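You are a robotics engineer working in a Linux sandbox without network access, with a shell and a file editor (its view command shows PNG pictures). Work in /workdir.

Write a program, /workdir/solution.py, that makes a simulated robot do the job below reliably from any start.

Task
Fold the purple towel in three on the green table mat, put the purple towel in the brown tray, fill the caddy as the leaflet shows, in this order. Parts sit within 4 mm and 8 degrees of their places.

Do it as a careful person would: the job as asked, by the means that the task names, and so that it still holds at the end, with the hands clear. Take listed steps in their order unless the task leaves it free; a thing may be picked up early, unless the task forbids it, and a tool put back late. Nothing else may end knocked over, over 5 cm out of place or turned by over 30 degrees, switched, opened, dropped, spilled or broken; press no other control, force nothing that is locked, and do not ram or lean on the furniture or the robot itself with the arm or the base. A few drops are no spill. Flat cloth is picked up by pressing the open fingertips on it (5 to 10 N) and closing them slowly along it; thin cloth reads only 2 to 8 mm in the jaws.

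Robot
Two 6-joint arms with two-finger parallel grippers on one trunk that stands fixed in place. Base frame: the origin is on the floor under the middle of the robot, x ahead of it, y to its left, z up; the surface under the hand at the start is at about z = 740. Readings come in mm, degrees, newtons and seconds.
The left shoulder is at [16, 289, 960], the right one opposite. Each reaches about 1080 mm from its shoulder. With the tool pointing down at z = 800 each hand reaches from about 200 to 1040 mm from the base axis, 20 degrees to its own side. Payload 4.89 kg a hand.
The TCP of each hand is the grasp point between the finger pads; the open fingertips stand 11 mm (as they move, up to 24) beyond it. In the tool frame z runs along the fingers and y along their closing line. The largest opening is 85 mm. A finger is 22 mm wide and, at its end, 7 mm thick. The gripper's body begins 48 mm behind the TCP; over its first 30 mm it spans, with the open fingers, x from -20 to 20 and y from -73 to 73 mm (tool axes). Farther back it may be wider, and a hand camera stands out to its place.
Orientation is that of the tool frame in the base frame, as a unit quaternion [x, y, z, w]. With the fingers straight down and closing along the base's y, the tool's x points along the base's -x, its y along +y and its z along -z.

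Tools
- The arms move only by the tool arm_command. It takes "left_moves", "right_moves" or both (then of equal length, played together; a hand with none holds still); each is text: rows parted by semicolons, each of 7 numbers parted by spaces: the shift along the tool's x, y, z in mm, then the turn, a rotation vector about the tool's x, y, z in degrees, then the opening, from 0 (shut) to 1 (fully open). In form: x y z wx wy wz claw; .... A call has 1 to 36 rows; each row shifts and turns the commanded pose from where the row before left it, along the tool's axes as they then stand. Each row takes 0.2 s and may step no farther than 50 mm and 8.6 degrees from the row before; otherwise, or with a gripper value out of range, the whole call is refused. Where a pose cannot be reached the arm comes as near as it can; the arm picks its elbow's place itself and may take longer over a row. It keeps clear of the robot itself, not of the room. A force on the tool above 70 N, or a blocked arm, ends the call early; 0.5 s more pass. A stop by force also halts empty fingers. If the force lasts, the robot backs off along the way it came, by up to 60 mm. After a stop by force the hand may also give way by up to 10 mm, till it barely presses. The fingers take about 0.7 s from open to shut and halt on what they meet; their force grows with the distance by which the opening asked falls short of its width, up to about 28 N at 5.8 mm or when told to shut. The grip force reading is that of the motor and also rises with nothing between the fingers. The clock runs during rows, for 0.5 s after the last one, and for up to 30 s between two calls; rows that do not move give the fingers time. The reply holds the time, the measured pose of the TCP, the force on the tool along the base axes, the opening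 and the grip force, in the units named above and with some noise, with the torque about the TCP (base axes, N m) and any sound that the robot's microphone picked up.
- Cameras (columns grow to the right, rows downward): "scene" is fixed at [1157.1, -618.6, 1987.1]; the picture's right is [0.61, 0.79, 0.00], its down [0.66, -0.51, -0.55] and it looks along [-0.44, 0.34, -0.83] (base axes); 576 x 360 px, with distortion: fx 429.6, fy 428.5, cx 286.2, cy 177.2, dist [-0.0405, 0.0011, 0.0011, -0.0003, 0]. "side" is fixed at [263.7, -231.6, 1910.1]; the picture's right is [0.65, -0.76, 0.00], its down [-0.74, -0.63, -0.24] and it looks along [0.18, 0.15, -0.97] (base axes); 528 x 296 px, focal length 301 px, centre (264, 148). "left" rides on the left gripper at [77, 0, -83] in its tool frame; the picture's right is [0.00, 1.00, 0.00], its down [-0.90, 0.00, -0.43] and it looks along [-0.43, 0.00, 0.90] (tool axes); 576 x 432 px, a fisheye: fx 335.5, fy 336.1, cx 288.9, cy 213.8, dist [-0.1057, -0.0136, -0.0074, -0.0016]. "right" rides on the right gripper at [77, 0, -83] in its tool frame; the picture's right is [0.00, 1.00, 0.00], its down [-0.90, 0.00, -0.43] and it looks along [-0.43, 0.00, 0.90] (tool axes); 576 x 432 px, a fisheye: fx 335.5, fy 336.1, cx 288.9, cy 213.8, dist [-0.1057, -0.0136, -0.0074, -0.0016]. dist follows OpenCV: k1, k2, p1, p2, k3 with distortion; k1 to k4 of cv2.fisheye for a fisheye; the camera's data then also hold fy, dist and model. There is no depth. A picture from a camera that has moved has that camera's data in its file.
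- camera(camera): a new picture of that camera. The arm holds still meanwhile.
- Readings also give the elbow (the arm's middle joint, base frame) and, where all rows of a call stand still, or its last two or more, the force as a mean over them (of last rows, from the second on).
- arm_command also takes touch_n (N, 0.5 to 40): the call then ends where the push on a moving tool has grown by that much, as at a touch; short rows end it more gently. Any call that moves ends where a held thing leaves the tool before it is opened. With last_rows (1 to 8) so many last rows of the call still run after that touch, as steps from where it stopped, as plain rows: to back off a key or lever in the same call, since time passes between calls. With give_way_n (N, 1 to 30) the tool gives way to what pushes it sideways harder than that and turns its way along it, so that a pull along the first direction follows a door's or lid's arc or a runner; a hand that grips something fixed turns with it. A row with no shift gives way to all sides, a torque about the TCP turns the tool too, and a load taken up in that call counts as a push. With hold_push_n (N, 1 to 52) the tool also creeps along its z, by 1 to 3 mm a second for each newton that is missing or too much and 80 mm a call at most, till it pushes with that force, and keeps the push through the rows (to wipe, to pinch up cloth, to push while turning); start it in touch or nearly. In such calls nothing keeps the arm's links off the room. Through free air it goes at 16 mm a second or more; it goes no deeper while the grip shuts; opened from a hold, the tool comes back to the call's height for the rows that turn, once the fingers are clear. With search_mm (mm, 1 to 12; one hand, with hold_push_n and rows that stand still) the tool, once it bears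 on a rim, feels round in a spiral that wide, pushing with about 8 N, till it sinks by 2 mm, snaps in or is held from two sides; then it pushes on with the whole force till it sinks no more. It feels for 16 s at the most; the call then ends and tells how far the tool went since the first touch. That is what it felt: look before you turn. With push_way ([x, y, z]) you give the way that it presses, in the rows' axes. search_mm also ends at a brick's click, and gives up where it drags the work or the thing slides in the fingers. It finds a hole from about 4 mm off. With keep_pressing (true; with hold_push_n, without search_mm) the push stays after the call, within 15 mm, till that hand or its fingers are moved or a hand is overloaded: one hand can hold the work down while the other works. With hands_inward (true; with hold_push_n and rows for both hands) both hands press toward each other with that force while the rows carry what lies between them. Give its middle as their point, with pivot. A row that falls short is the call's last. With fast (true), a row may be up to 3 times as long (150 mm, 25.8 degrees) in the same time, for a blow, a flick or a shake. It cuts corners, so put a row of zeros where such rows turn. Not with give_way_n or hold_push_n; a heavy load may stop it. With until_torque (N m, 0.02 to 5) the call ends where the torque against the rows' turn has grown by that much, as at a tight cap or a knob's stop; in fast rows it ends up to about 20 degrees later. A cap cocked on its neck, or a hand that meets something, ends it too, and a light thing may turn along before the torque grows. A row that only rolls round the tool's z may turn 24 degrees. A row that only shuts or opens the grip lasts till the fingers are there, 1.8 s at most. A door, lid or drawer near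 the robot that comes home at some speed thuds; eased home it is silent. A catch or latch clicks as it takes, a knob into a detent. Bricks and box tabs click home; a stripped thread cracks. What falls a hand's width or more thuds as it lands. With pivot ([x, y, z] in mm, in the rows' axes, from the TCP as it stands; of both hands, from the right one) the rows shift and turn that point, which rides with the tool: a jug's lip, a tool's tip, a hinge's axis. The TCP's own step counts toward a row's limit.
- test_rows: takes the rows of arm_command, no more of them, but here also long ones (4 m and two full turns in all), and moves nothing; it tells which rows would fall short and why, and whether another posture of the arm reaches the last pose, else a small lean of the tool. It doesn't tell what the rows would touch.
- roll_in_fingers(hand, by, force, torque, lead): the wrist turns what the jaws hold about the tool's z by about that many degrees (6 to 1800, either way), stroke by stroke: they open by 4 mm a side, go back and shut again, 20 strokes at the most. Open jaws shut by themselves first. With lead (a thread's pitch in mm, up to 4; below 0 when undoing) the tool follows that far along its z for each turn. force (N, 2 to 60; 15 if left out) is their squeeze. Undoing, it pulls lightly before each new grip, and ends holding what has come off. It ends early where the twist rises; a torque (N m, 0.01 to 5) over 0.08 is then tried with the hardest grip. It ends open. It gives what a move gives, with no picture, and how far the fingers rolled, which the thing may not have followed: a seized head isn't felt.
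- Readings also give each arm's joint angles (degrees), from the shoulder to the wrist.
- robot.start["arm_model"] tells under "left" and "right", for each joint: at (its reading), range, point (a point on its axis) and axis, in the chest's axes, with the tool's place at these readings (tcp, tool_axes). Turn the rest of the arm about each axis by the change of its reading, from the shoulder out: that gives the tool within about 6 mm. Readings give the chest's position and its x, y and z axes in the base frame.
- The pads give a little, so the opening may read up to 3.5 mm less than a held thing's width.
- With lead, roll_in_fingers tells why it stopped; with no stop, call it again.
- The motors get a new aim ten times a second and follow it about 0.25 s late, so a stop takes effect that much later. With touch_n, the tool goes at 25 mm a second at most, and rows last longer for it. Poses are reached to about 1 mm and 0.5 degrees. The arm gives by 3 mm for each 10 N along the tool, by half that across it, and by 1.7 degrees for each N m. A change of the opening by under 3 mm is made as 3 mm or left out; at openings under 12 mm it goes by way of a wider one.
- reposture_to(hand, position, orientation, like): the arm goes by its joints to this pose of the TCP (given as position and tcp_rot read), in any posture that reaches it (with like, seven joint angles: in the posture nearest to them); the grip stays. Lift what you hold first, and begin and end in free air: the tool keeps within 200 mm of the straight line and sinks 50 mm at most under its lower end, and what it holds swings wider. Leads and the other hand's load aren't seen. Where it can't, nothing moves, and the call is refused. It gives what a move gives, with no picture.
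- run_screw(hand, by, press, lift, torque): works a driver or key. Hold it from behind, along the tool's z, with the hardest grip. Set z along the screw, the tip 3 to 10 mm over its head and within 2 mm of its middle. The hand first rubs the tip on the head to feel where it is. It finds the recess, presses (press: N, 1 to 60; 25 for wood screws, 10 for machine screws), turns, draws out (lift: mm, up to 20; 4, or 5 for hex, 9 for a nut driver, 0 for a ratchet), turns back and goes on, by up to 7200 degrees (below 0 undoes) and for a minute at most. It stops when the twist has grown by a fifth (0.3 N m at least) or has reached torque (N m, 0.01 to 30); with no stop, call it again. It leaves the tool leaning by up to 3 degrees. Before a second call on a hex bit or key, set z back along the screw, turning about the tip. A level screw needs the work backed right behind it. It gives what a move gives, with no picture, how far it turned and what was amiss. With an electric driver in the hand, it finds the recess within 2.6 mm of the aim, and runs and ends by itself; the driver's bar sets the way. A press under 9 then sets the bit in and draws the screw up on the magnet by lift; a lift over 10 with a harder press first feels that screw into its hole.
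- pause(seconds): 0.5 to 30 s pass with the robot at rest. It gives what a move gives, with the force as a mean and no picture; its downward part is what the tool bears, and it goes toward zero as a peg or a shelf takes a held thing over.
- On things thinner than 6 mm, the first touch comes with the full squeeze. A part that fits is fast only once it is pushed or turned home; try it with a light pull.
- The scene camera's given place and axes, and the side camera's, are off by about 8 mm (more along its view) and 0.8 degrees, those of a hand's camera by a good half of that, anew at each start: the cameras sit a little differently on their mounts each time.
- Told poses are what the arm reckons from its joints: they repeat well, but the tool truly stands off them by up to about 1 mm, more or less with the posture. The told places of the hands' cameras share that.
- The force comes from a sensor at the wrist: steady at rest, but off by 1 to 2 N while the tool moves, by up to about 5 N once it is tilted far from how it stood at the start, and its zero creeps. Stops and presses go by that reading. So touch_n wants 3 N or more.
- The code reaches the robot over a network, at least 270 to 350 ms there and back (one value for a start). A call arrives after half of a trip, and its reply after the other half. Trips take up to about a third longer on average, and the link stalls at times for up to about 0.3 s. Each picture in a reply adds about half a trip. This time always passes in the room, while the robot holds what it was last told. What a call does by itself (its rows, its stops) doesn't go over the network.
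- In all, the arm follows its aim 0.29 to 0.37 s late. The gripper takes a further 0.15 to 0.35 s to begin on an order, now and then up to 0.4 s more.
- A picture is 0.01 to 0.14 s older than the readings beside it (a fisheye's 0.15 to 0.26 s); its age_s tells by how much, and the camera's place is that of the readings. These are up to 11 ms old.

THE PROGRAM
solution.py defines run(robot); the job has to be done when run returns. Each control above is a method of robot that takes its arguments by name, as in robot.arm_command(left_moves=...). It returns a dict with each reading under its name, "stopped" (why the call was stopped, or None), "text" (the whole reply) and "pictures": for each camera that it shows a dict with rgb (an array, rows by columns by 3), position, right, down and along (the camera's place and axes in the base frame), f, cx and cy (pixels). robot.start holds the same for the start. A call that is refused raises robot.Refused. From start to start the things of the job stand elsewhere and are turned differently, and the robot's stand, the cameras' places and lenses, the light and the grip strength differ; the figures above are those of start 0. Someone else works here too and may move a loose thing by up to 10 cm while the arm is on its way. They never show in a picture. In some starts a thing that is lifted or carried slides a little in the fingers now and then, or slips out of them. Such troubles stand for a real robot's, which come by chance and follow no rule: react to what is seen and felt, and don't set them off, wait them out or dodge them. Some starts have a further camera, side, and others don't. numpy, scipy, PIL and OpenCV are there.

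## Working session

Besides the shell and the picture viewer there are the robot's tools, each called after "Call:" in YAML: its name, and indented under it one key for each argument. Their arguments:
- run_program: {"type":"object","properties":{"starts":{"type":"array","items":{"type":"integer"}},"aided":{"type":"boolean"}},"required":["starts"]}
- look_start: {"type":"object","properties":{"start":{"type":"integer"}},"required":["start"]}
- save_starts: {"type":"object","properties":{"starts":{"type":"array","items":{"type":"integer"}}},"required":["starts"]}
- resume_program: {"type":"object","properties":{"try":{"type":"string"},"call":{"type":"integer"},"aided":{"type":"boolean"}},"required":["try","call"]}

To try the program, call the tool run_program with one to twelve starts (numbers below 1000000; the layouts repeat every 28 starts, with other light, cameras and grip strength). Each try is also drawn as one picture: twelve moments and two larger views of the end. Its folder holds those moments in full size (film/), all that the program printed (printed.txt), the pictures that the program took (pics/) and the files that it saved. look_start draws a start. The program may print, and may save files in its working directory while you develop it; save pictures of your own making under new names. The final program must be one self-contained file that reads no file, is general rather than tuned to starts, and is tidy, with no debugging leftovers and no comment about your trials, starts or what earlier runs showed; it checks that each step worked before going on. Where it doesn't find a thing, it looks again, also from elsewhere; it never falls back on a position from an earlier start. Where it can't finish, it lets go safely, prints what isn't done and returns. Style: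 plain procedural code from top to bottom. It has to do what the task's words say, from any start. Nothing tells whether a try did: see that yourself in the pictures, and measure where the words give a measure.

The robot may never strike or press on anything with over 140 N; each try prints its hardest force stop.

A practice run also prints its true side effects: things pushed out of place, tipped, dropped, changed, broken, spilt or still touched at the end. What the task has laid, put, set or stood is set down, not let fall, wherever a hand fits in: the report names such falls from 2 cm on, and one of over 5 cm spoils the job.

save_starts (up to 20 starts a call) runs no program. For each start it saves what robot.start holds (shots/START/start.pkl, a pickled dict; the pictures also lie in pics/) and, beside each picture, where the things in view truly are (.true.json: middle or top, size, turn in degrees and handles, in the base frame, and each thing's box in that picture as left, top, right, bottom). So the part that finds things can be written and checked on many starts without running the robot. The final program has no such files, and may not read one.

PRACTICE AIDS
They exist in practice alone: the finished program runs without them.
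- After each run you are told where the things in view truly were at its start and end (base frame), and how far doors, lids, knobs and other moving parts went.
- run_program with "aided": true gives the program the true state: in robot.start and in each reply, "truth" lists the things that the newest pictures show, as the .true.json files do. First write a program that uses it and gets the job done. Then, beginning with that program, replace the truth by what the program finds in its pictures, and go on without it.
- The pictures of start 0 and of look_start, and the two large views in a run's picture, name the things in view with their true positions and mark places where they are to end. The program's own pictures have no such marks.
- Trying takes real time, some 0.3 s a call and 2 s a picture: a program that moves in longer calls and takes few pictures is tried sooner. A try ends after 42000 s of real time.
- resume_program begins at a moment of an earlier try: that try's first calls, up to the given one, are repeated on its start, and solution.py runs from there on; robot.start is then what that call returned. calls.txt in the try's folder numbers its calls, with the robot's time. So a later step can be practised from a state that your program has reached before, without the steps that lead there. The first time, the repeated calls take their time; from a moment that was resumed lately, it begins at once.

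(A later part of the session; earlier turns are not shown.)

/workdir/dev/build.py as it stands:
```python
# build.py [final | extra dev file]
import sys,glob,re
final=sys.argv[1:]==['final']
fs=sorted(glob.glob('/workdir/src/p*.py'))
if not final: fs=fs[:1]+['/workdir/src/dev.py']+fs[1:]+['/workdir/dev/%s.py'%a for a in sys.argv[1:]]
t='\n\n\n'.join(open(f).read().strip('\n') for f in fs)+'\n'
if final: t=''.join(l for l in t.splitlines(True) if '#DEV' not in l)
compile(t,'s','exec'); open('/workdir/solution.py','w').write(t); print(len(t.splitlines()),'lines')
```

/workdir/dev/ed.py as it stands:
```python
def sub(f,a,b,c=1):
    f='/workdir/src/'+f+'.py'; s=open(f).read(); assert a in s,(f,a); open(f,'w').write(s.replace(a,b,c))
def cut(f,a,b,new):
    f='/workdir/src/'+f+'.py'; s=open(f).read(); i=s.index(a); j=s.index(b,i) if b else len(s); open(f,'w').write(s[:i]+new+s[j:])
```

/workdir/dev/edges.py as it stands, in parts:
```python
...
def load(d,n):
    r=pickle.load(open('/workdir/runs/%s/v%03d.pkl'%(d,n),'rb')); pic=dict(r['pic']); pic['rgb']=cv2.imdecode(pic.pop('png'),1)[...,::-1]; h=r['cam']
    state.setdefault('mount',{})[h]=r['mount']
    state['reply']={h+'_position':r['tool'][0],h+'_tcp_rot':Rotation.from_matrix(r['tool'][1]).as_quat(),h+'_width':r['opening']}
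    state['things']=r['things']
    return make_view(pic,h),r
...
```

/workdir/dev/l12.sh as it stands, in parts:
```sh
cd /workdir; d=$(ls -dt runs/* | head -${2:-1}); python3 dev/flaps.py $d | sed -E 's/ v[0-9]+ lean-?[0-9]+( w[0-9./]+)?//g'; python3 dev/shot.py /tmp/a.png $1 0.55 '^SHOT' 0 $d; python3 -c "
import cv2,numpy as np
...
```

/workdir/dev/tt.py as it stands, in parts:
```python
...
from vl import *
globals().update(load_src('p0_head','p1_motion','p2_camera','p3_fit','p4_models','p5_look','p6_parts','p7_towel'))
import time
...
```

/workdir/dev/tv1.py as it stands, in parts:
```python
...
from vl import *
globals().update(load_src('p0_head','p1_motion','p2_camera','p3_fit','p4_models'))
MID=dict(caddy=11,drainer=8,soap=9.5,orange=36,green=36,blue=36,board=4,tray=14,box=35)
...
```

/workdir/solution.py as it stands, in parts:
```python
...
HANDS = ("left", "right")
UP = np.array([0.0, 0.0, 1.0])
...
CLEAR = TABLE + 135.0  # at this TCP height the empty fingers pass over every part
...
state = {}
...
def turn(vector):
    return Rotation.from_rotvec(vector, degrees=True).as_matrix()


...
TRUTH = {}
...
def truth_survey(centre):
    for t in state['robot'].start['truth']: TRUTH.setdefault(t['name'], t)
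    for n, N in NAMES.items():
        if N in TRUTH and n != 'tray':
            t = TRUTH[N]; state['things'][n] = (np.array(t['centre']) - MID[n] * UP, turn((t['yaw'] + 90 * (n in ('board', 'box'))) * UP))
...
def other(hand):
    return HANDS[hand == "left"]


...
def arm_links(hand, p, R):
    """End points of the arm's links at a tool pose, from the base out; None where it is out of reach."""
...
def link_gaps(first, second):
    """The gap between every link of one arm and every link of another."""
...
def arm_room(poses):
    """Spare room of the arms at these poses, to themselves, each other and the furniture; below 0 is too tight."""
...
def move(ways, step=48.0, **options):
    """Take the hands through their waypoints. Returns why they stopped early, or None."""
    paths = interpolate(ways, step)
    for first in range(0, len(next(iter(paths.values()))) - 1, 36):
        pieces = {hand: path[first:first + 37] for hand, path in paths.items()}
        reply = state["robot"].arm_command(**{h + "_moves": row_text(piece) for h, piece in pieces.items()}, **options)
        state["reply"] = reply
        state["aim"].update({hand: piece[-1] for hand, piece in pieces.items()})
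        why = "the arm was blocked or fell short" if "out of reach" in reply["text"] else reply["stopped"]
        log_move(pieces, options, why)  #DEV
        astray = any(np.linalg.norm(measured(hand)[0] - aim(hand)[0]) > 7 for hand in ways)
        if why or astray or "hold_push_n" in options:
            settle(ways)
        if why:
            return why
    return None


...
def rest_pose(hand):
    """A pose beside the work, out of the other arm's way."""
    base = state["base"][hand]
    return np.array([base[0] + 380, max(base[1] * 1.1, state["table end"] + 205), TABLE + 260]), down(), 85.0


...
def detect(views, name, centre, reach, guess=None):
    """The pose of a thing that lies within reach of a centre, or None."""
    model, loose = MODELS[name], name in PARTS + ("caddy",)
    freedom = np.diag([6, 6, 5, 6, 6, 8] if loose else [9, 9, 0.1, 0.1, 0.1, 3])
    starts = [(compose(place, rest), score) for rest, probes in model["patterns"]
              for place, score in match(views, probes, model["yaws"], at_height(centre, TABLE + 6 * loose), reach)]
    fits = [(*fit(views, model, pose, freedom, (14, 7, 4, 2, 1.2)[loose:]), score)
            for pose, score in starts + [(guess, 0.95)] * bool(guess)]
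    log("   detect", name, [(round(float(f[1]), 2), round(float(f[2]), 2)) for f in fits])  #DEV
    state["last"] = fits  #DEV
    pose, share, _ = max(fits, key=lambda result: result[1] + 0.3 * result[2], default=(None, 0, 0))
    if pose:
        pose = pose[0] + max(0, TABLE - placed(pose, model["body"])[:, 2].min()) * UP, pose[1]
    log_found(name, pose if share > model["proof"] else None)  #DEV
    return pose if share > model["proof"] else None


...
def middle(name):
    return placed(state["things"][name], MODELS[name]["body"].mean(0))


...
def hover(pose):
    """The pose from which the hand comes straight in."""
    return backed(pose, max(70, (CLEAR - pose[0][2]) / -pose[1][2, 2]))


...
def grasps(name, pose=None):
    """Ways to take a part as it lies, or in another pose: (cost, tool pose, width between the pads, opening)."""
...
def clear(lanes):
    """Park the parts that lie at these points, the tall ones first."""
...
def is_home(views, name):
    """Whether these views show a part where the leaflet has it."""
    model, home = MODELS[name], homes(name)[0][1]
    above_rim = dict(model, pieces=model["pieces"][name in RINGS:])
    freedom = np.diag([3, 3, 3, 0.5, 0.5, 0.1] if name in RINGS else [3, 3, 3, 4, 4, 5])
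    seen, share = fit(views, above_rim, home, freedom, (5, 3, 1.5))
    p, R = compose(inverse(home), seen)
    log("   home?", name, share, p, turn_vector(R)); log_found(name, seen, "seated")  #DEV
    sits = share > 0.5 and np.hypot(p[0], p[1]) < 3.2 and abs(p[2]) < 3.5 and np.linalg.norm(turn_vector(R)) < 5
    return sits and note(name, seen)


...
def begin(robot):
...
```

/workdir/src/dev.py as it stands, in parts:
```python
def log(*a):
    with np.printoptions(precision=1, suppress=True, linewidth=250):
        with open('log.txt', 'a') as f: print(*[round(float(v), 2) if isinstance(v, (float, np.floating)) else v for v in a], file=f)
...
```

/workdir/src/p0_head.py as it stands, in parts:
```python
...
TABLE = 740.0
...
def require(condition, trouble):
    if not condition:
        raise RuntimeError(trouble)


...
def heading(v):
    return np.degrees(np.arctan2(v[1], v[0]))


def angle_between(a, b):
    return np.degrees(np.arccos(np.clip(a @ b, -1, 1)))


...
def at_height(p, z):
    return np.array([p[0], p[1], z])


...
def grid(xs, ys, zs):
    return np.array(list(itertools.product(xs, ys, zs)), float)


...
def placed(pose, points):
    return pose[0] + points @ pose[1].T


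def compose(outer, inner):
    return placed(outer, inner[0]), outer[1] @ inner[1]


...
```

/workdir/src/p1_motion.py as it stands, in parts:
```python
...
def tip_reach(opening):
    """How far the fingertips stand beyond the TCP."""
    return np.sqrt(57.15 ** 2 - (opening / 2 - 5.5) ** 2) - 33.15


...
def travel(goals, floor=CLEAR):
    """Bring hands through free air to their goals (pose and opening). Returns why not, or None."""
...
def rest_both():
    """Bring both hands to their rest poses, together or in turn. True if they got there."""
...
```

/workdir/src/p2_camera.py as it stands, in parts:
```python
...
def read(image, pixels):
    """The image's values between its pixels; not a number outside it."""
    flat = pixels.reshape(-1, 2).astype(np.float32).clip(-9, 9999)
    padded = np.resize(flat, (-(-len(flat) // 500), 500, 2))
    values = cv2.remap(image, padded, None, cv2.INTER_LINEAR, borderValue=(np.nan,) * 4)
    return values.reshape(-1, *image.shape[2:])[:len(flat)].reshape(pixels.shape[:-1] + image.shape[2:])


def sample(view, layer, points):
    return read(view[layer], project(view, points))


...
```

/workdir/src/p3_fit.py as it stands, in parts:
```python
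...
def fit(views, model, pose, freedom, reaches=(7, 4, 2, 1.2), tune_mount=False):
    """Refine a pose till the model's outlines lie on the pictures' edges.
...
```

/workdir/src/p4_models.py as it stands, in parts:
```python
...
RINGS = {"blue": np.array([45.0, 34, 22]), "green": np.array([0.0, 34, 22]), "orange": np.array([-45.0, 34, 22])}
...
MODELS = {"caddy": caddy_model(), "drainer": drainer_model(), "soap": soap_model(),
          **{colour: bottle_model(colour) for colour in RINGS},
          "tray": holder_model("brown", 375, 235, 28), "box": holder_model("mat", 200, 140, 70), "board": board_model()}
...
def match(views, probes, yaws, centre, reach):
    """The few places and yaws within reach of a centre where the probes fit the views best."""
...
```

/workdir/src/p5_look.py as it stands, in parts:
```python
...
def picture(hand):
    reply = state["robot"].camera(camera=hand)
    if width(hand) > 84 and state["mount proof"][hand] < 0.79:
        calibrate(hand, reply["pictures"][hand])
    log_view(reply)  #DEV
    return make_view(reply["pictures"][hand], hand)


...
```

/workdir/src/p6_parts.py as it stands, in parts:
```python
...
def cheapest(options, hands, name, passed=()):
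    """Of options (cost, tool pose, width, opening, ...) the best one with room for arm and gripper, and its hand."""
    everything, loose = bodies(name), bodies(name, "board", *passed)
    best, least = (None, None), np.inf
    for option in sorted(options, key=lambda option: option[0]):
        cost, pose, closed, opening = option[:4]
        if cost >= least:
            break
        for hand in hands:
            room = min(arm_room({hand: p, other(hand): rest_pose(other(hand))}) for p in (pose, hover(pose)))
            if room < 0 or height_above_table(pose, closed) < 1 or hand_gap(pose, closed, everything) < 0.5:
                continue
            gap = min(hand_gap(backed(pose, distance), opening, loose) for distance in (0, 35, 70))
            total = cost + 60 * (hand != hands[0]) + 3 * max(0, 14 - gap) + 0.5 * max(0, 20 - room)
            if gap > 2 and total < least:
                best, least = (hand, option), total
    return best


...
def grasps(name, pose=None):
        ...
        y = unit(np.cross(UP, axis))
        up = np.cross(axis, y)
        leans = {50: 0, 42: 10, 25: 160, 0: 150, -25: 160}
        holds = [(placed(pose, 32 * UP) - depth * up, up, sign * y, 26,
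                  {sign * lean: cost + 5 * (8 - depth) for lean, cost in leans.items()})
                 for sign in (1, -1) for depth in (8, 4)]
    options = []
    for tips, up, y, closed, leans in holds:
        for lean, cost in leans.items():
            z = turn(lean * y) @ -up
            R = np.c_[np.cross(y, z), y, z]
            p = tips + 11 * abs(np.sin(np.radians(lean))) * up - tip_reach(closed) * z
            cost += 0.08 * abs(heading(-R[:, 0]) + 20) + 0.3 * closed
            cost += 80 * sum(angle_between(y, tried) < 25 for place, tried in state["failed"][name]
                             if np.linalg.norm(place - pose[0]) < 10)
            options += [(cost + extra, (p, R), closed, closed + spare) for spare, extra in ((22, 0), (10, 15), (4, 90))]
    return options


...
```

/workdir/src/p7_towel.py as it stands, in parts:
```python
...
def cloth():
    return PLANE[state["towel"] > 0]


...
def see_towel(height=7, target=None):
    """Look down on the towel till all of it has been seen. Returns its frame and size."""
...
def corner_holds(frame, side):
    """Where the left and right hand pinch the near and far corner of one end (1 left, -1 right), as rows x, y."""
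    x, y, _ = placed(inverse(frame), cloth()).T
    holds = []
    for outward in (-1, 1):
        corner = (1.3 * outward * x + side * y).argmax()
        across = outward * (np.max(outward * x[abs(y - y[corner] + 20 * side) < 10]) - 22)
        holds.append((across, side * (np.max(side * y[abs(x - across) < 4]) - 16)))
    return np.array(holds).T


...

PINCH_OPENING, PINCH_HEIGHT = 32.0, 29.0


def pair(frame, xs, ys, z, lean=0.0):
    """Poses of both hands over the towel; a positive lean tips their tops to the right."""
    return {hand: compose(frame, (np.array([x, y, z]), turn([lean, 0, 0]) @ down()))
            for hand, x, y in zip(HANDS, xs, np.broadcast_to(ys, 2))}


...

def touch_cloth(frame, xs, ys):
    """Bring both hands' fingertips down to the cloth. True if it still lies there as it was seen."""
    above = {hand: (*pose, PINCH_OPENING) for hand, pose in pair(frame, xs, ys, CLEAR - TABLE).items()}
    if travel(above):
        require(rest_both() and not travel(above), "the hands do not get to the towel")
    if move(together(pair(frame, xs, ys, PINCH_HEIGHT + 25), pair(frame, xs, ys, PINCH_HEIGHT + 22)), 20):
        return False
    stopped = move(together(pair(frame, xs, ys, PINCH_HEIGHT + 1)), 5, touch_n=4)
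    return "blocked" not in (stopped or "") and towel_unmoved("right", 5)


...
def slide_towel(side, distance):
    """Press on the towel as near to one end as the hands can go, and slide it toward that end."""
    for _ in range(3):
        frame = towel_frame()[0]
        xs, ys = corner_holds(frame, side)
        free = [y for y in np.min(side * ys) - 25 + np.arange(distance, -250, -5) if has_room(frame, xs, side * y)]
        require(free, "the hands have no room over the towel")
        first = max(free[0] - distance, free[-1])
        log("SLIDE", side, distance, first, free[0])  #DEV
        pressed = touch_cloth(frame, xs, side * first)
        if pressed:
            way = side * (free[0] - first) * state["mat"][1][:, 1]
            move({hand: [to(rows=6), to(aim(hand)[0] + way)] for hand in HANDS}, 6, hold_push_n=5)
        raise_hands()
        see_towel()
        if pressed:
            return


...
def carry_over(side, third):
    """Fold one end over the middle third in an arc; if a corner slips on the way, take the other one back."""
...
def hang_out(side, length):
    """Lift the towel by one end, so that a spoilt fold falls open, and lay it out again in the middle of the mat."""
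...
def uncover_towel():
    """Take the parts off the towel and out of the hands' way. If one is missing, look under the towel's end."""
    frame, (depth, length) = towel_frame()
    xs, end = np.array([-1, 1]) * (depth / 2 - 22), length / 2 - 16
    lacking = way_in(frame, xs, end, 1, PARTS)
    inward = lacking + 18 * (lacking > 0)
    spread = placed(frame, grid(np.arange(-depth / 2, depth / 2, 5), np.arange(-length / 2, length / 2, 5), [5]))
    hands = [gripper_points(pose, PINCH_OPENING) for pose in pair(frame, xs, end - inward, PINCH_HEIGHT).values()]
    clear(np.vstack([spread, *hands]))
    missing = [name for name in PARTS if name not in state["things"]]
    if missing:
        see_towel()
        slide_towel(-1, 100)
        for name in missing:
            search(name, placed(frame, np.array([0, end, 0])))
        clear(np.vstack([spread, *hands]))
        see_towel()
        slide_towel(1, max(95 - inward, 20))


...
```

View /tmp/a.png

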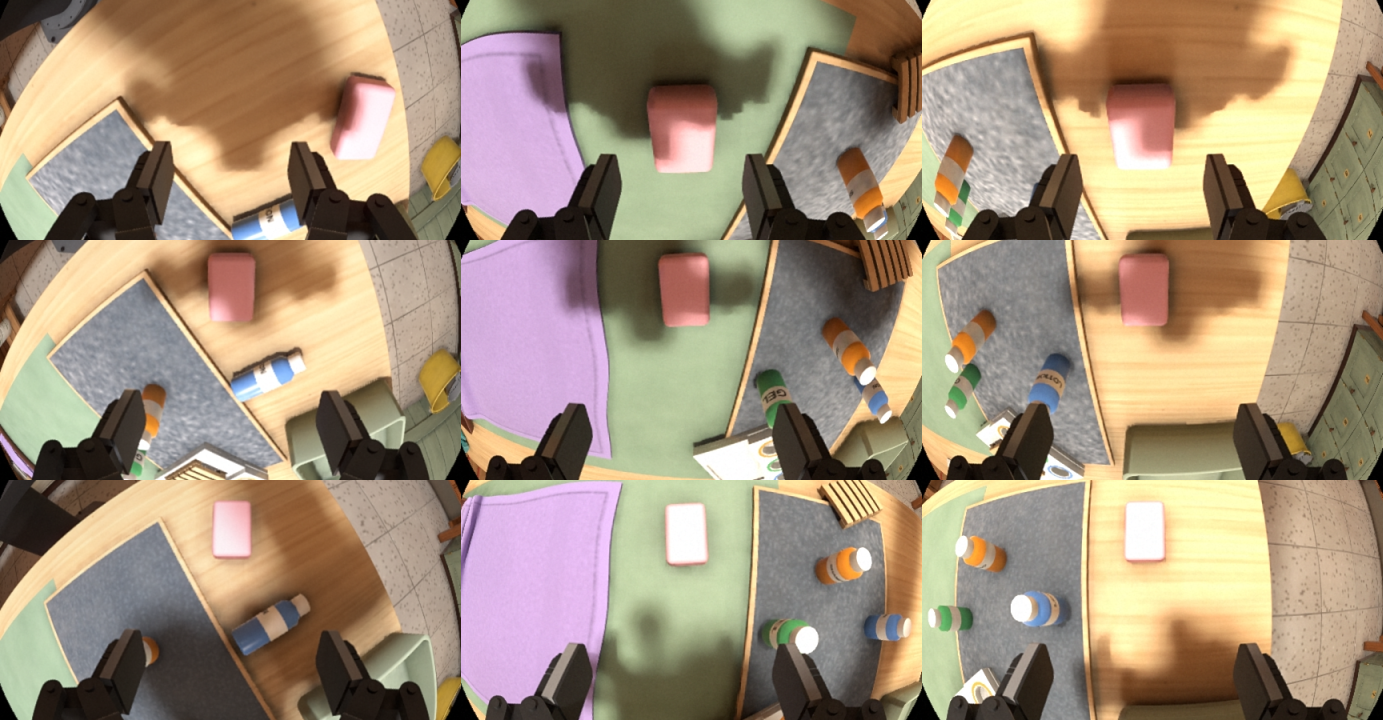

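```bash
cd /workdir && cat dev/edges.py | head -30; cat dev/vl.py 2>/dev/null | head -20; cat > /tmp/r.py <<'EOF'
import sys,pickle,numpy as np
sys.path.insert(0,'/workdir')
from solution import *
s=pickle.load(open('/workdir/shots/27/start.pkl','rb'))
class R: start=s
begin(R); print(state['base'])
v=pickle.load(open('/workdir/runs/059_start27/v039.pkl','rb')); Rm=turn(19*UP)@v['tool'][1]
np.set_printoptions(precision=0,suppress=True,linewidth=200)
for p in ([267.9,299.7,873],[258.6,282.9,875],[258.6,282.9,863.2],[258.9,281.9,854.4],[258.9,281.9,800]):
    P={'left':rest_pose('left'),'right':(np.array(p),Rm)}
    g=link_gaps(*[arm_links(h,*P[h][:2]) for h in HANDS]); print(p,arm_room(P),g.min(),np.unravel_index(g.argmin(),g.shape))
print(rest_pose('left')[0]); print(arm_links('left',*rest_pose('left')[:2]).reshape(-1,6)[:7]); print(arm_links('right',np.array([258.6,282.9,863.2]),Rm).reshape(-1,6)[3:8])
EOF
python3 /tmp/r.py; grep -h "would meet\|out of reach" runs/0[3-5]*/log.txt | sed -E 's/ e \[[^]]*\]//g; s/ F \[[^]]*\]//g; s/the arm was blocked or fell short//; s/out of reach, approached as far as the arm can//; s/  +/ /g' | cut -c1-230 | tail -12
```

```text
# edges.py out name run:v,v ... : rgb+edges | cue layer, cropped around the true place
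import sys,pickle,cv2,numpy as np
sys.path.insert(0,'/workdir'); import solution as S
from solution import *
S.log=lambda *a:None; S.log_found=lambda *a:None
def load(d,n):
    r=pickle.load(open('/workdir/runs/%s/v%03d.pkl'%(d,n),'rb')); pic=dict(r['pic']); pic['rgb']=cv2.imdecode(pic.pop('png'),1)[...,::-1]; h=r['cam']
    state.setdefault('mount',{})[h]=r['mount']
    state['reply']={h+'_position':r['tool'][0],h+'_tcp_rot':Rotation.from_matrix(r['tool'][1]).as_quat(),h+'_width':r['opening']}
    state['things']=r['things']
    return make_view(pic,h),r
if __name__=='__main__':
    out,name=sys.argv[1:3]; tiles=[]
    for a in sys.argv[3:]:
        d,ns=a.split(':'); L=[load(d,int(n)) for n in ns.split(',')]; views=[v for v,_ in L]; t=L[-1][1]['truth'][S.NAMES[name]]
        pose=(np.array(t['centre'])-S.MID[name]*UP,turn(t['yaw']*UP))
        seen,share=fit(views,MODELS[name],pose,np.diag([6,6,5,6,6,8]))
        print(a,round(share,2),(seen[0]-pose[0]).round(1),turn_vector(pose[1].T@seen[1]).round(1))
        for v in views:
            c=project(v,np.array(t['centre'])); r=50*v['f']/np.linalg.norm(v['position']-t['centre']); k=150/r
            M=np.array([[k,0,150-k*c[0]],[0,k,150-k*c[1]]])
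            im=cv2.warpAffine(np.nan_to_num(v['rgb'])[...,::-1].astype(np.uint8),M,(300,300))
            cue=cv2.warpAffine((np.nan_to_num(v[MODELS[name]['pieces'][0][1]]).clip(0,1)*255).astype(np.uint8),M,(300,300))
            for e in find_edges(v,seen,MODELS[name],1.2):
                q=M@np.r_[project(v,placed(seen,e[:3])),1]; cv2.circle(im,tuple(q.round().astype(int)),1,(255,0,0) if e[7]>.25 else (0,255,255),-1)
            tiles.append(np.vstack([im,np.dstack([cue]*3)]))
    cv2.imwrite(out,np.hstack(tiles))
import pickle,glob,cv2,numpy as np,os,sys,warnings
G={}
def load_src(*names):
    for n in names: exec(compile(open('/workdir/src/'+n+'.py').read(),n,'exec'),G)
    G['log']=lambda *a: (print(*[np.round(v,2) if isinstance(v,(float,np.floating,np.ndarray)) else v for v in a]) if G.get('VERBOSE') else None)
    G['log_found']=lambda *a:None
    G['state'].update(mount={'left':np.zeros(6),'right':np.zeros(6)},things={})
    return G
def raw(f):
    d=pickle.load(open(f,'rb')); p=dict(d['pic']); p['rgb']=cv2.imdecode(p.pop('png'),1)[...,::-1].copy(); d['pic']=p
    return d
def runs(pat='01[89]_*'): return sorted(glob.glob('/workdir/runs/'+pat),key=lambda r:int(r.split('start')[1])%28)
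NAMES=dict(caddy='white soap caddy',drainer='slatted drainer',soap='pink soap',orange='small orange bottle',green='small green bottle',blue='small blue bottle',board='caddy board',tray='brown tray',box='green linen box')
np.set_printoptions(precision=1,suppress=True,linewidth=220)
def tile(ims,cols,out='/tmp/m.jpg'):
    h=max(i.shape[0] for i in ims);w=max(i.shape[1] for i in ims)
    M=np.zeros((-(-len(ims)//cols)*h,cols*w,3),np.uint8)
    for k,i in enumerate(ims): M[k//cols*h:k//cols*h+i.shape[0],k%cols*w:k%cols*w+i.shape[1]]=np.nan_to_num(i if i.ndim==3 else i[...,None]).clip(0,255)
    cv2.imwrite(out,M[...,::-1],[1,92])
def getview(f):
{'left': array([ 59.9, 419.9, 959.9]), 'right': array([  59.9, -420.1,  959.9])}
[267.9, 299.7, 873] 10.174373007691912 38.17437300769191 (np.int64(1), np.int64(8))
[258.6, 282.9, 875] -4.418014981669032 23.58198501833097 (np.int64(1), np.int64(8))
[258.6, 282.9, 863.2] -1.2980782476522137 26.701921752347786 (np.int64(1), np.int64(8))
[258.9, 281.9, 854.4] 1.7910493049265312 29.79104930492653 (np.int64(1), np.int64(8))
[258.9, 281.9, 800] 24.098144398587664 52.098144398587664 (np.int64(1), np.int64(9))
[ 440.  462. 1000.]
[[  60.  420.  760.   60.  420.  980.]
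 [  77.  386.  960.  125.  291.  960.]
 [ 122.  297.  960.   22.  246. 1370.]
 [ -28.  345. 1370.   26.  238. 1370.]
 [ -37.  363. 1370.  293.  530. 1242.]
 [ 284.  548. 1242.  348.  423. 1242.]
 [ 342.  412. 1242.  449.  466. 1242.]]
[[ 173. -139. 1259.   66.  -84. 1259.]
 [ 191. -148. 1259.  358.  179. 1121.]
 [ 376.  170. 1121.  251.  234. 1121.]
 [ 240.  228. 1123.  294.  333. 1098.]
 [ 292.  327. 1119.  273.  302.  971.]]
 t=317.7 l [ 261.1 -396. 838.4] w 0.0 r [ 498.3 -393.2 824.3] w 0.0 out of reach ['right hand : row 2 (row 2: the arm would meet the other arm; short by 13.0 mm and 0.0 degrees)']
 t=320.1 l [ 260.9 -404.5 829.3] w 0.0 r [ 495.1 -404.2 814.9] w 0.0 out of reach ['left hand : row 1 (row 1: the arm would meet the other arm; short by 7.0 mm and 0.0 degrees)']
 t=325.4 l [ 261. -405.1 828.4] w 57.8 r [ 495.2 -404.2 814.9] w 57.1 out of reach ['left hand : row 1 (row 1: the arm would meet the other arm; short by 13.0 mm and 0.0 degrees)', 'right hand out of reach, approached as far as th
 t=328.2 l [ 261.3 -409.6 821.3] w 57.8 r [ 494.6 -407.6 810.7] w 57.1 out of reach ['left hand : row 1 (row 1: the arm would meet the other arm; short by 11.0 mm and 0.0 degrees)', 'right hand out of reach, approached as far as t
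 t=337.9 l [ 269.6 -410.8 808.1] w 0.0 r [ 491.1 -409.7 804.7] w 0.0 out of reach ['left hand : row 1 (row 1: the arm would meet the other arm; short by 6.0 mm and 1.0 degrees)', 'the right upper arm leant on something, up to 6 N'
 t=342.0 l [ 263.7 -386.5 833.9] w 0.0 r [ 489. -383.8 831.6] w 0.0 out of reach ['left hand : row 1 (row 1: the arm would meet the other arm; short by 3.0 mm and 0.0 degrees)']
 t=344.8 l [ 264.3 -395.3 817.4] w 25.7 r [ 490.1 -397.8 808. ] w 25.7 out of reach ['left hand : row 3 (row 3: the arm would meet the other arm; short by 5.0 mm and 0.0 degrees)']
 t=97.1 l [ 283. -164. 874.8] w 34.0 r [525.4 -31.1 874. ] w 34.3 ['left hand : row 22 (row 22: the arm would meet the other arm; short by 7.0 mm and 0.0 degrees)']
 t=108.5 l [ 279.5 -171.7 873.5] w 34.0 r [529.4 -33.9 876.8] w 33.7 ['right hand : row 19 (row 19: the arm would meet the other arm; short by 5.0 mm and 0.0 degrees)']
 t=288.1 r [258.6 282.9 863.2] w 52.0 ['right hand : row 2 (row 2: the arm would meet the other arm; short by 10.0 mm and 0.0 degrees)']
 t=337.3 r [258.9 281.9 854.4] w 52.0 ['right hand : row 2 (row 2: the arm would meet the other arm; short by 18.0 mm and 0.0 degrees)']
 t=277.1 r [ 263.2 -550.1 775.7] w 12.5 {'hold_push_n': 5} ["right hand : row 6 (row 6: the arm would meet the robot's body; short by 4.0 mm and 0.0 degrees)"]
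```

```bash
cd /workdir && grep -A14 "^PICK drainer left" runs/059_start27/log.txt | grep -v "^   t=" | cut -c1-170; grep -m3 "drainer" runs/059_start27/log.txt | cut -c1-170; grep -B12 "GRASP FAILED" runs/059_start23/log.txt | grep "view"; python3 dev/edges.py /tmp/a.png soap 059_start23:$(grep -B12 -m1 "GRASP FAILED" runs/059_start23/log.txt | grep view | awk '{print $2}' | tail -3 | head -2 | paste -sd,) 059_start23:$(grep -B12 "GRASP FAILED" runs/059_start23/log.txt | grep view | awk '{print $2}' | tail -3 | head -2 | paste -sd,)
```

```text
PICK drainer left 36.9 [-0.1 -0.2 -1. ] 58.73 (52, 74)
   view 29 left 
   view 30 left 
   detect drainer [(0.7, 1.0), (0.92, 1.0), (0.92, 1.0), (0.61, 1.0), (0.27, 0.95)]
   found drainer [255.9 278.5 755.5] tilt 0.29 yaw 58.52 ERR [-1.1 -0.5 -0.5] dtilt 0.29 dyaw -0.48
PICK drainer right 36.88 [-0.1 -0.2 -1. ] 58.55 (52, 74)
   view 31 right 
   view 32 right 
   detect drainer [(0.43, 1.0), (0.57, 1.0), (0.72, 1.0), (0.94, 1.0), (0.94, 0.95)]
--
PICK drainer left 61.91 [-0.2 -0.4 -0.9] 58.89 (52, 74)
   view 34 left 
   view 35 left 
   detect drainer [(0.63, 1.0), (0.93, 1.0), (0.93, 1.0), (0.59, 1.0), (0.27, 0.95)]
   found drainer [255.6 278.9 755.7] tilt 0.25 yaw 58.94 ERR [-1.4 -0.1 -0.3] dtilt 0.25 dyaw -0.06
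PICK drainer right 36.92 [-0.1 -0.2 -1. ] 58.96 (52, 74)
   view 36 right 
   view 37 right 
   detect drainer [(0.46, 1.0), (0.66, 1.0), (0.94, 1.0), (0.94, 1.0), (0.94, 0.95)]
   detect drainer [(0.92, 1.0), (0.82, 1.0), (0.71, 0.98), (0.8, 0.92)]
   found drainer [255.  279.5 756. ] tilt 1.36 yaw 58.29 ERR [-1.  -0.5 -0. ] dtilt 1.36 dyaw 0.29
PICK drainer right 36.84 [-0.1 -0.2 -1. ] 58.04 (52, 74)
   view 18 left 
   view 19 left 
   view 20 left 
   view 49 left 
   view 50 left 
   view 51 left 
059_start23:18,19 0.82 [-0.1  0.   0.9] [0.5 0.1 0.3]
059_start23:49,50 0.64 [ 1.2 -0.   1.4] [-0.7 14.5 -0.6]
```

View /tmp/a.png

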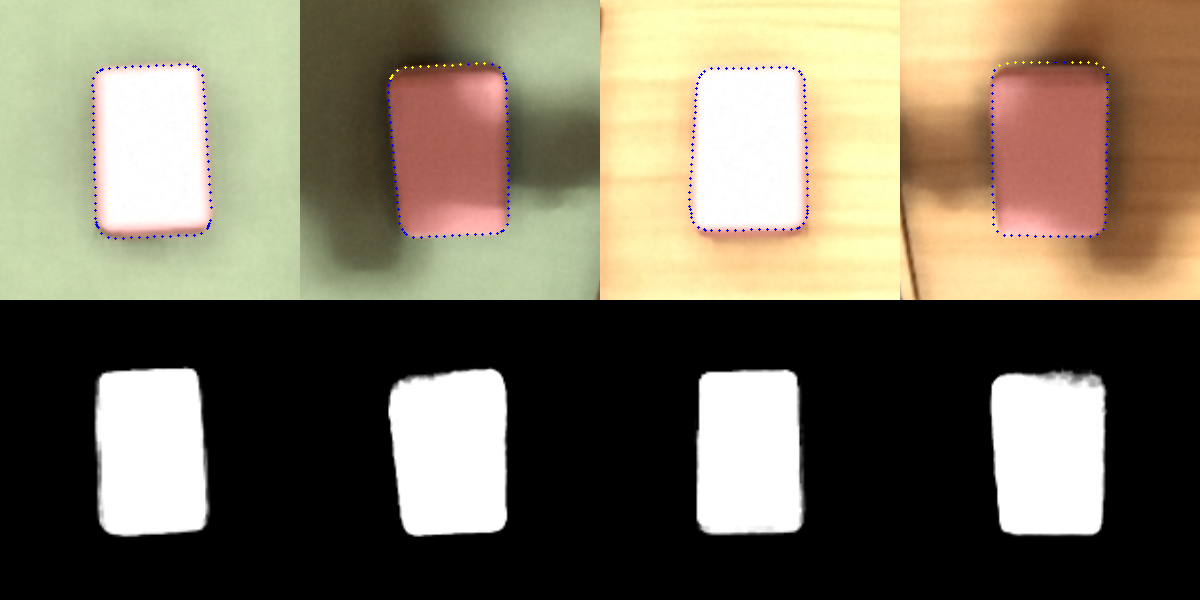

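```bash
cd /workdir && cat > /tmp/s.py <<'EOF'
import sys,glob,os,re
sys.path.insert(0,'/workdir/dev'); sys.argv=sys.argv[:1]
from edges import *
res={k:[] for k in (6,2,1,0.5)}
for f in sorted(glob.glob('/workdir/runs/0[2-5]*/log.txt')):
    d=f.split('/')[-2]; L=open(f).read().split('\n')
    for i,l in enumerate(L):
        if l.startswith('PICK soap'):
            ns=[int(x.split()[1]) for x in L[i:i+8] if x.startswith('   view')][:2]
            try: V=[load(d,n) for n in ns]
            except Exception: continue
            if len(V)<2: continue
            t=V[-1][1]['truth'].get('pink soap'); t0=V[0][1]['truth'].get('pink soap')
            if not t or not t0 or np.linalg.norm(np.array(t['centre'])-t0['centre'])>2 or 'soap' not in V[0][1]['things']: continue
            views=[v for v,_ in V]; m=MODELS['soap']
            starts=[(compose(p,r),s) for r,pr in m['patterns'] for p,s in match(views,pr,m['yaws'],at_height(t['centre'],746),(40,40))]+[(V[0][1]['things']['soap'],.95)]
            for k in res:
                fits=[(*fit(views,m,p,np.diag([6,6,5,k,k,8])),s) for p,s in starts]
                p,sh,_=max(fits,key=lambda r:r[1]+.3*r[2]); p=(p[0]+max(0,740-placed(p,m['body'])[:,2].min())*UP,p[1]); e=placed(p,9.5*UP)-t['centre']
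                res[k].append((sh,np.hypot(*e[:2]),abs(e[2]),abs(angle_between(p[1][:,2],UP)-t['tilt']),t['tilt']))
np.set_printoptions(precision=2,suppress=True)
for k,r in res.items(): r=np.array(r); print(k,len(r),'min share',np.sort(r[:,0])[:3],'mean',r.mean(0)[1:4],'top',np.sort(r,0)[-3:,1:].T.tolist().__repr__()[:0],np.sort(r,0)[-3:,1:].T.ravel())
EOF
timeout 550 python3 /tmp/s.py
```

```text
6 70 min share [0.04 0.64 0.71] mean [0.74 1.55 2.99] top  [ 1.6   1.62  2.13  6.85  7.55  7.74 13.08 13.41 14.68  6.    6.   13.  ]
2 70 min share [0.04 0.7  0.72] mean [0.65 1.11 1.16] top  [ 1.56  1.69  2.14  2.03  2.23  7.47  4.48  4.64 13.86  6.    6.   13.  ]
1 70 min share [0.04 0.7  0.72] mean [0.64 1.03 0.88] top  [ 1.55  1.72  2.13  2.03  2.23  2.25  4.6   5.63  5.69  6.    6.   13.  ]
0.5 70 min share [0.04 0.71 0.71] mean [0.65 1.04 0.85] top  [ 1.54  1.73  2.12  2.03  2.23  2.37  4.9   5.91  5.92  6.    6.   13.  ]
```

```bash
cd /workdir && python3 - <<'EOF'
import sys; sys.path.insert(0,'dev')
from ed import *
sub('p4_models','''    freedom = np.diag([6, 6, 5, 6, 6, 8] if loose''','''    tilt = 1 if name == "soap" else 6  # the soap's rounded outline tells little of its tilt
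    freedom = np.diag([6, 6, 5, tilt, tilt, 8] if loose''')
sub('p6_parts','[3, 3, 3, 4, 4, 5]','[3, 3, 3, 1.5, 1.5, 5]')
EOF
python3 dev/build.py; cat > /tmp/r.py <<'EOF'
import sys,pickle,json,glob,numpy as np
sys.path.insert(0,'/workdir')
import solution as S
from solution import *
S.log=lambda *a:None
np.set_printoptions(precision=0,suppress=True,linewidth=200)
for k in range(28):
    s=pickle.load(open('/workdir/shots/%d/start.pkl'%k,'rb'))
    T={}
    for f in glob.glob('/workdir/shots/%d/pics/*.true.json'%k):
        j=json.load(open(f)); j=j if isinstance(j,list) else j.get('things',j)
        for t in j: T[t['name']]=t
    class R: start=dict(s,truth=list(T.values()))
    begin(R); TRUTH.clear(); truth_survey(None); state['table end']=T['purple towel']['centre'][1]-600
    if 'drainer' not in state['things']: print(k,'unseen'); continue
    out={}
    for cost,pose,closed,op in grasps('drainer')[::3]:
        for h in HANDS:
            r=[arm_room({h:p,other(h):rest_pose(other(h))}) for p in (pose,hover(pose),(at_height(pose[0],CLEAR),pose[1]))]
            out.setdefault(h,[]).append((min(r),cost,r))
    b={h:sorted(v,key=lambda x:-x[0])[:3] for h,v in out.items()}
    if b['left'][0][0]<25: print(k,middle('drainer'),{h:[(int(c),np.array(r)) for _,c,r in v] for h,v in b.items()})
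EOF
python3 /tmp/r.py | sed 's/array//g; s/  */ /g'
```

```text
1590 lines
15 [249. 244. 756.] {'left': [(59, ([18., 37., 18.])), (65, ([18., 37., 18.])), (34, ([-10., -1., -10.]))], 'right': [(65, ([34., 48., 22.])), (59, ([27., 38., 12.])), (40, ([32., 23., 5.]))]}
27 [256. 280. 756.] {'left': [(63, ([-1., 36., 14.])), (61, ([-1., 24., 14.])), (38, ([-22., 16., 3.]))], 'right': [(36, ([20., 11., -5.])), (21, ([ 3., -18., -18.])), (36, ([-10., -36., -28.]))]}
```

```bash
cd /workdir && python3 - <<'EOF'
import sys; sys.path.insert(0,'dev')
from ed import *
sub('p6_parts','''            room = min(arm_room({hand: p, other(hand): rest_pose(other(hand))}) for p in (pose, hover(pose)))
''','''            room = min(arm_room({hand: station, other(hand): rest_pose(other(hand))})
                       for station in (pose, hover(pose), (at_height(pose[0], CLEAR), pose[1])))
''')
sub('p6_parts','0.5 * max(0, 20 - room)','0.1 * max(0, 20 - room) ** 2')
sub('p6_parts','''        for lean, cost in leans.items():
            z = turn(lean * y) @ -up
            R = np.c_[np.cross(y, z), y, z]
            p = tips + 11 * abs(np.sin(np.radians(lean))) * up - tip_reach(closed) * z
            cost += 0.08 * abs(heading(-R[:, 0]) + 20) + 0.3 * closed
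''','''        for (lean, cost), roll in itertools.product(leans.items(), (0,) if name in RINGS else (0, 7, -7)):
            z = turn(lean * y) @ -up
            R = np.c_[np.cross(y, z), y, z] @ turn([roll, 0, 0])
            p = tips + 11 * abs(np.sin(np.radians(lean))) * up - tip_reach(closed) * R[:, 2]
            cost += 0.08 * abs(heading(-R[:, 0]) + 20) + 0.3 * closed + 6 * abs(roll)
''')
# close-up look at the hem
sub('p7_towel','''def touch_cloth(frame, xs, ys):
    """Bring both hands' fingertips down to the cloth. True if it still lies there as it was seen."""
    above = {hand: (*pose, PINCH_OPENING) for hand, pose in pair(frame, xs, ys, CLEAR - TABLE).items()}
    if travel(above):
        require(rest_both() and not travel(above), "the hands do not get to the towel")
''','''def hands_over(frame, xs, ys):
    above = {hand: (*pose, PINCH_OPENING) for hand, pose in pair(frame, xs, ys, CLEAR - TABLE).items()}
    if travel(above):
        require(rest_both() and not travel(above), "the hands do not get to the towel")


def hold_seen_closely(hand, frame, x, y, side):
    """The y of a corner's hold, corrected by where the hand above it sees the hem."""
    outward = np.arange(2, 30, 0.5)
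    purple = sample(picture(hand), "purple", placed(frame, grid(x + np.arange(-10, 11, 4), y + side * outward, [5])))
    profile = purple.reshape(-1, len(outward)).mean(0)
    log("   hem", hand, outward[(profile < 0.5).argmax()], profile[[0, -1]])  #DEV
    return y + side * (outward[(profile < 0.5).argmax()] - PINCH_INSET) if profile[0] > 0.5 > profile[-1] else y


def touch_cloth(frame, xs, ys):
    """Bring both hands' fingertips down to the cloth. True if it still lies there as it was seen."""
''')
sub('p7_towel','''        pressed = touch_cloth(frame, xs, side * first)
''','''        hands_over(frame, xs, side * first)
        pressed = touch_cloth(frame, xs, side * first)
''')
sub('p7_towel','''            continue
        if touch_cloth(frame, xs, ys):
''','''            continue
        hands_over(frame, xs, ys)
        ys = np.array([hold_seen_closely(hand, frame, x, y, side) for hand, x, y in zip(HANDS, xs, ys)])
        if touch_cloth(frame, xs, ys):
''')
sub('p7_towel','< 4]) - 16)','< 4]) - PINCH_INSET)')
sub('p7_towel','length / 2 - 16\n','length / 2 - PINCH_INSET\n')
sub('p7_towel','PINCH_OPENING, PINCH_HEIGHT = 32.0, 29.0','PINCH_OPENING, PINCH_HEIGHT = 32.0, 29.0\nPINCH_INSET = 17.0  # from the hem; a broader strip beyond the pinch would stay turned back')
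EOF
python3 dev/build.py; python3 /tmp/r.py | sed 's/array//g; s/  */ /g'
cat > dev/x12.py <<'EOF'
survey = truth_survey
def fill_caddy(): pass
def towel_to_tray(): pass
_fit3 = fold_in_three
def fold_in_three(depth, third):
    carry_over(1, third); see_towel()
    hang_out(-1, 3 * third); see_towel()
    _fit3(depth, third)
EOF
python3 dev/build.py x12
```

```text
1607 lines
1617 lines
```

Call:
run_program:
  starts: [26,17,7,2]
  aided: true

```text
start 26: the program ran to its end; ended at 367 s after 141 calls; force stops 0; side effects: none; picture: runs/060_start26/film.png
truly, at the start (base frame, mm): purple towel middle [455.0, -259.0, 743.0], its own corners [[299.0, -483.0, 744.0], [597.0, -486.0, 743.0], [605.0, -44.0, 745.0], [307.0, -41.0, 743.0]], 100% lying open; green table mat top [455.0, -260.0, 740.0], turned -90.0 degrees; tray top [459.0, -665.0, 745.0], turned -104.0 degrees; white soap caddy middle [557.0, 11.0, 759.0], turned -86.0 degrees; slatted drainer middle [356.0, 166.0, 756.0], turned 17.0 degrees; pink soap middle [351.0, -58.0, 755.0], turned -148.0 degrees; small orange bottle middle [455.0, -47.0, 781.0], turned -158.0 degrees; small green bottle middle [325.0, 10.0, 784.0], turned -95.0 degrees; small blue bottle middle [525.0, 132.0, 784.0], turned 57.0 degrees; caddy board middle [440.0, 85.0, 744.0], turned -90.0 degrees; brown tray middle [459.0, -665.0, 754.0], turned -104.0 degrees
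truly, at the end (base frame, mm): purple towel middle [460.0, -151.0, 750.0], its own corners [[308.0, -79.0, 764.0], [597.0, -80.0, 773.0], [605.0, -207.0, 751.0], [310.0, -202.0, 759.0]], 35% lying open; green table mat top [455.0, -260.0, 740.0], turned -90.0 degrees; tray top [459.0, -665.0, 745.0], turned -104.0 degrees; white soap caddy middle [557.0, 11.0, 759.0], turned -86.0 degrees; slatted drainer middle [356.0, 166.0, 756.0], turned 17.0 degrees; pink soap middle [376.0, 73.0, 757.0], turned 180.0 degrees; small orange bottle middle [439.0, 20.0, 784.0], turned -158.0 degrees; small green bottle middle [325.0, 10.0, 784.0], turned -95.0 degrees; small blue bottle middle [525.0, 132.0, 784.0], turned 57.0 degrees; brown tray middle [459.0, -665.0, 754.0], turned -104.0 degrees; green linen box middle [611.0, 267.0, 775.0], turned -87.0 degrees
Done: the towel lies folded in the tray and the caddy is filled.

start 17: the program ran to its end; ended at 271 s after 120 calls; force stops 0; side effects: none; picture: runs/060_start17/film.png
truly, at the start (base frame, mm): purple towel middle [555.0, -59.0, 743.0], its own corners [[399.0, -283.0, 744.0], [697.0, -285.0, 746.0], [705.0, 156.0, 745.0], [406.0, 159.0, 743.0]], 100% lying open; green table mat top [555.0, -60.0, 740.0], turned -90.0 degrees; tray top [552.0, -415.0, 745.0], turned -86.0 degrees; white soap caddy middle [667.0, 256.0, 759.0], turned -71.0 degrees; slatted drainer middle [388.0, 290.0, 756.0], turned -68.0 degrees; pink soap middle [455.0, 130.0, 755.0], turned -31.0 degrees; small orange bottle middle [495.0, 301.0, 784.0], turned -54.0 degrees; small green bottle middle [550.0, 154.0, 781.0], turned -134.0 degrees; small blue bottle middle [529.0, 417.0, 753.0], turned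 -179.0 degrees; caddy board middle [540.0, 285.0, 744.0], turned -90.0 degrees; green linen box middle [711.0, 466.0, 775.0], turned -91.0 degrees; brown tray middle [552.0, -415.0, 754.0], turned -86.0 degrees
truly, at the end (base frame, mm): purple towel middle [566.0, -27.0, 750.0], its own corners [[422.0, 54.0, 761.0], [711.0, 47.0, 767.0], [714.0, -84.0, 752.0], [419.0, -75.0, 765.0]], 35% lying open; green table mat top [555.0, -60.0, 740.0], turned -90.0 degrees; tray top [552.0, -415.0, 745.0], turned -86.0 degrees; white soap caddy middle [667.0, 256.0, 759.0], turned -71.0 degrees; slatted drainer middle [388.0, 290.0, 756.0], turned -68.0 degrees; pink soap middle [436.0, 428.0, 749.0], turned -30.0 degrees; small orange bottle middle [495.0, 301.0, 784.0], turned -54.0 degrees; small green bottle middle [553.0, 221.0, 784.0], turned -133.0 degrees; small blue bottle middle [529.0, 417.0, 753.0], turned -179.0 degrees; brown tray middle [552.0, -415.0, 754.0], turned -86.0 degrees; caddy board middle [540.0, 285.0, 744.0], turned -90.0 degrees; green linen box middle [711.0, 466.0, 775.0], turned -91.0 degrees; banded pack of pillowcases middle [478.0, -836.0, 967.0], turned 179.0 degrees; banded pack of pillowcases middle [478.0, -836.0, 932.0], turned -178.0 degrees; banded pack of pillowcases middle [477.0, -836.0, 897.0], turned -178.0 degrees
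Done: the towel lies folded in the tray and the caddy is filled.

start 7: the program ran to its end; ended at 265 s after 111 calls; force stops 0; side effects: none; picture: runs/060_start7/film.png
truly, at the start (base frame, mm): purple towel middle [555.0, -159.0, 743.0], its own corners [[399.0, -383.0, 744.0], [697.0, -386.0, 743.0], [705.0, 56.0, 745.0], [407.0, 59.0, 743.0]], 100% lying open; green table mat top [555.0, -160.0, 740.0], turned -90.0 degrees; tray top [545.0, -574.0, 745.0], turned -96.0 degrees; white soap caddy middle [688.0, 199.0, 759.0], turned 37.0 degrees; slatted drainer middle [395.0, 196.0, 756.0], turned -4.0 degrees; pink soap middle [422.0, 130.0, 757.0], turned 0.0 degrees; small orange bottle middle [439.0, 47.0, 781.0], turned -119.0 degrees; small green bottle middle [608.0, 26.0, 781.0], turned 111.0 degrees; small blue bottle middle [335.0, 267.0, 753.0], turned 88.0 degrees; caddy board middle [540.0, 185.0, 744.0], turned -90.0 degrees; green linen box middle [710.0, 370.0, 775.0], turned -90.0 degrees; brown tray middle [545.0, -574.0, 754.0], turned -96.0 degrees
truly, at the end (base frame, mm): purple towel middle [560.0, -166.0, 750.0], its own corners [[416.0, -86.0, 765.0], [702.0, -95.0, 769.0], [703.0, -225.0, 749.0], [408.0, -209.0, 757.0]], 35% lying open; green table mat top [555.0, -160.0, 740.0], turned -90.0 degrees; tray top [545.0, -574.0, 745.0], turned -96.0 degrees; white soap caddy middle [688.0, 199.0, 759.0], turned 37.0 degrees; slatted drainer middle [395.0, 196.0, 756.0], turned -4.0 degrees; pink soap middle [422.0, 130.0, 757.0], turned 0.0 degrees; small orange bottle middle [513.0, 119.0, 784.0], turned -121.0 degrees; small green bottle middle [527.0, 198.0, 784.0], turned 110.0 degrees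; small blue bottle middle [335.0, 267.0, 753.0], turned 88.0 degrees; brown tray middle [545.0, -574.0, 754.0], turned -96.0 degrees; green linen box middle [710.0, 370.0, 775.0], turned -90.0 degrees; caddy board middle [540.0, 185.0, 744.0], turned -90.0 degrees
Done: the towel lies folded in the tray and the caddy is filled.

start 2: the program ran to its end; ended at 331 s after 124 calls; force stops 0; side effects: none; picture: runs/060_start2/film.png
truly, at the start (base frame, mm): purple towel middle [605.0, -159.0, 743.0], its own corners [[449.0, -383.0, 744.0], [747.0, -386.0, 743.0], [755.0, 56.0, 745.0], [457.0, 59.0, 743.0]], 100% lying open; green table mat top [605.0, -160.0, 740.0], turned -90.0 degrees; tray top [602.0, -544.0, 745.0], turned -79.0 degrees; white soap caddy middle [710.0, 136.0, 759.0], turned 154.0 degrees; slatted drainer middle [444.0, 288.0, 754.0], turned -74.0 degrees; pink soap middle [517.0, 29.0, 755.0], turned -8.0 degrees; small orange bottle middle [491.0, 98.0, 784.0], turned 84.0 degrees; small green bottle middle [586.0, 100.0, 784.0], turned -100.0 degrees; small blue bottle middle [613.0, 267.0, 784.0], turned 24.0 degrees; green linen box middle [750.0, 372.0, 775.0], turned -89.0 degrees; brown tray middle [602.0, -544.0, 754.0], turned -79.0 degrees; caddy board middle [577.0, 182.0, 744.0], turned -90.0 degrees
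truly, at the end (base frame, mm): purple towel middle [612.0, -116.0, 750.0], its own corners [[461.0, -41.0, 763.0], [748.0, -39.0, 770.0], [757.0, -167.0, 750.0], [461.0, -169.0, 754.0]], 36% lying open; green table mat top [605.0, -160.0, 740.0], turned -90.0 degrees; tray top [602.0, -545.0, 745.0], turned -79.0 degrees; white soap caddy middle [710.0, 136.0, 759.0], turned 154.0 degrees; slatted drainer middle [444.0, 288.0, 754.0], turned -74.0 degrees; pink soap middle [537.0, 182.0, 757.0], turned 0.0 degrees; small orange bottle middle [491.0, 98.0, 784.0], turned 84.0 degrees; small green bottle middle [586.0, 100.0, 784.0], turned -100.0 degrees; small blue bottle middle [613.0, 267.0, 784.0], turned 24.0 degrees; brown tray middle [602.0, -545.0, 754.0], turned -79.0 degrees; green linen box middle [750.0, 372.0, 775.0], turned -89.0 degrees; caddy board middle [577.0, 182.0, 744.0], turned -90.0 degrees
Done: the towel lies folded in the tray and the caddy is filled.
```

```bash
cd /workdir; python3 dev/hem.py runs/060_* | sed -E 's/ +/ /g'; python3 dev/flaps.py runs/060_* | sed -E 's/ v[0-9]+ lean-?[0-9]+( w[0-9./]+)?//g'; for d in runs/060_*; do echo $d $(grep -E "^   hem" $d/log.txt | sed 's/\[1. 0.\]//; s/hem//; s/eft//; s/ight//' | tr -s ' '); done
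```

```text
060_17 1 off 18 15 w 4.4 4.4 flat [122 132]
060_26 1 off 15 18 w 4.4 3.6 flat [130 132]
060_7 1 off 16 17 w 4.3 4.3 flat [127 134]
060_7 1 off 17 16 w 4.3 4.3 flat [125 134]
060_17 1 off 17 17 w 4.4 4.4 flat [130 123]
060_7 -1 off 17 17 w 4.3 4.8 flat [148 151]
060_2 1 off 17 17 w 4.3 4.3 flat [123 133]
060_26 -1 off 19 16 w 3.9 4.7 flat [144 142]
060_2 -1 off 17 18 w 4.3 4.8 flat [151 149]
060_26 1 off 17 18 w 4.4 3.6 flat [129 132]
060_2 1 off 17 18 w 4.3 3.2 flat [125 131]
060_17 -1 off 19 17 w 4.1 4.4 flat [146 153]
060_start17 p flap [122 132] loss [17 11] p flap [130 123] loss [16 38] 2nd top [146 153] wide [146 153] inner [129 131]
060_start2 p p flap [123 133] loss [19 32] p flap [125 131] loss [19 22] 2nd top [151 149] wide [151 141] inner [128 120]
060_start26 p p flap [129 132] loss [21 11] p flap [130 132] loss [20 14] 2nd top [144 142] wide [144 142] inner [123 127]
060_start7 p flap [125 134] loss [16  8] p flap [127 134] loss [18 12] 2nd top [148 151] wide [148 142] inner [123 121]
runs/060_start17 l 23.5 r 22.0 l 18.5 r 17.5 l 23.5 r 23.5 l 17.5 r 16.0
runs/060_start2 l 25.5 r 21.5 l 14.5 r 17.0 l 24.5 r 22.5 l 12.5 r 17.0
runs/060_start26 l 28.5 r 22.5 l 10.5 r 16.0 l 28.0 r 22.0 l 11.5 r 17.0
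runs/060_start7 l 22.0 r 22.0 l 14.5 r 17.0 l 22.5 r 21.5 l 14.5 r 17.0
```

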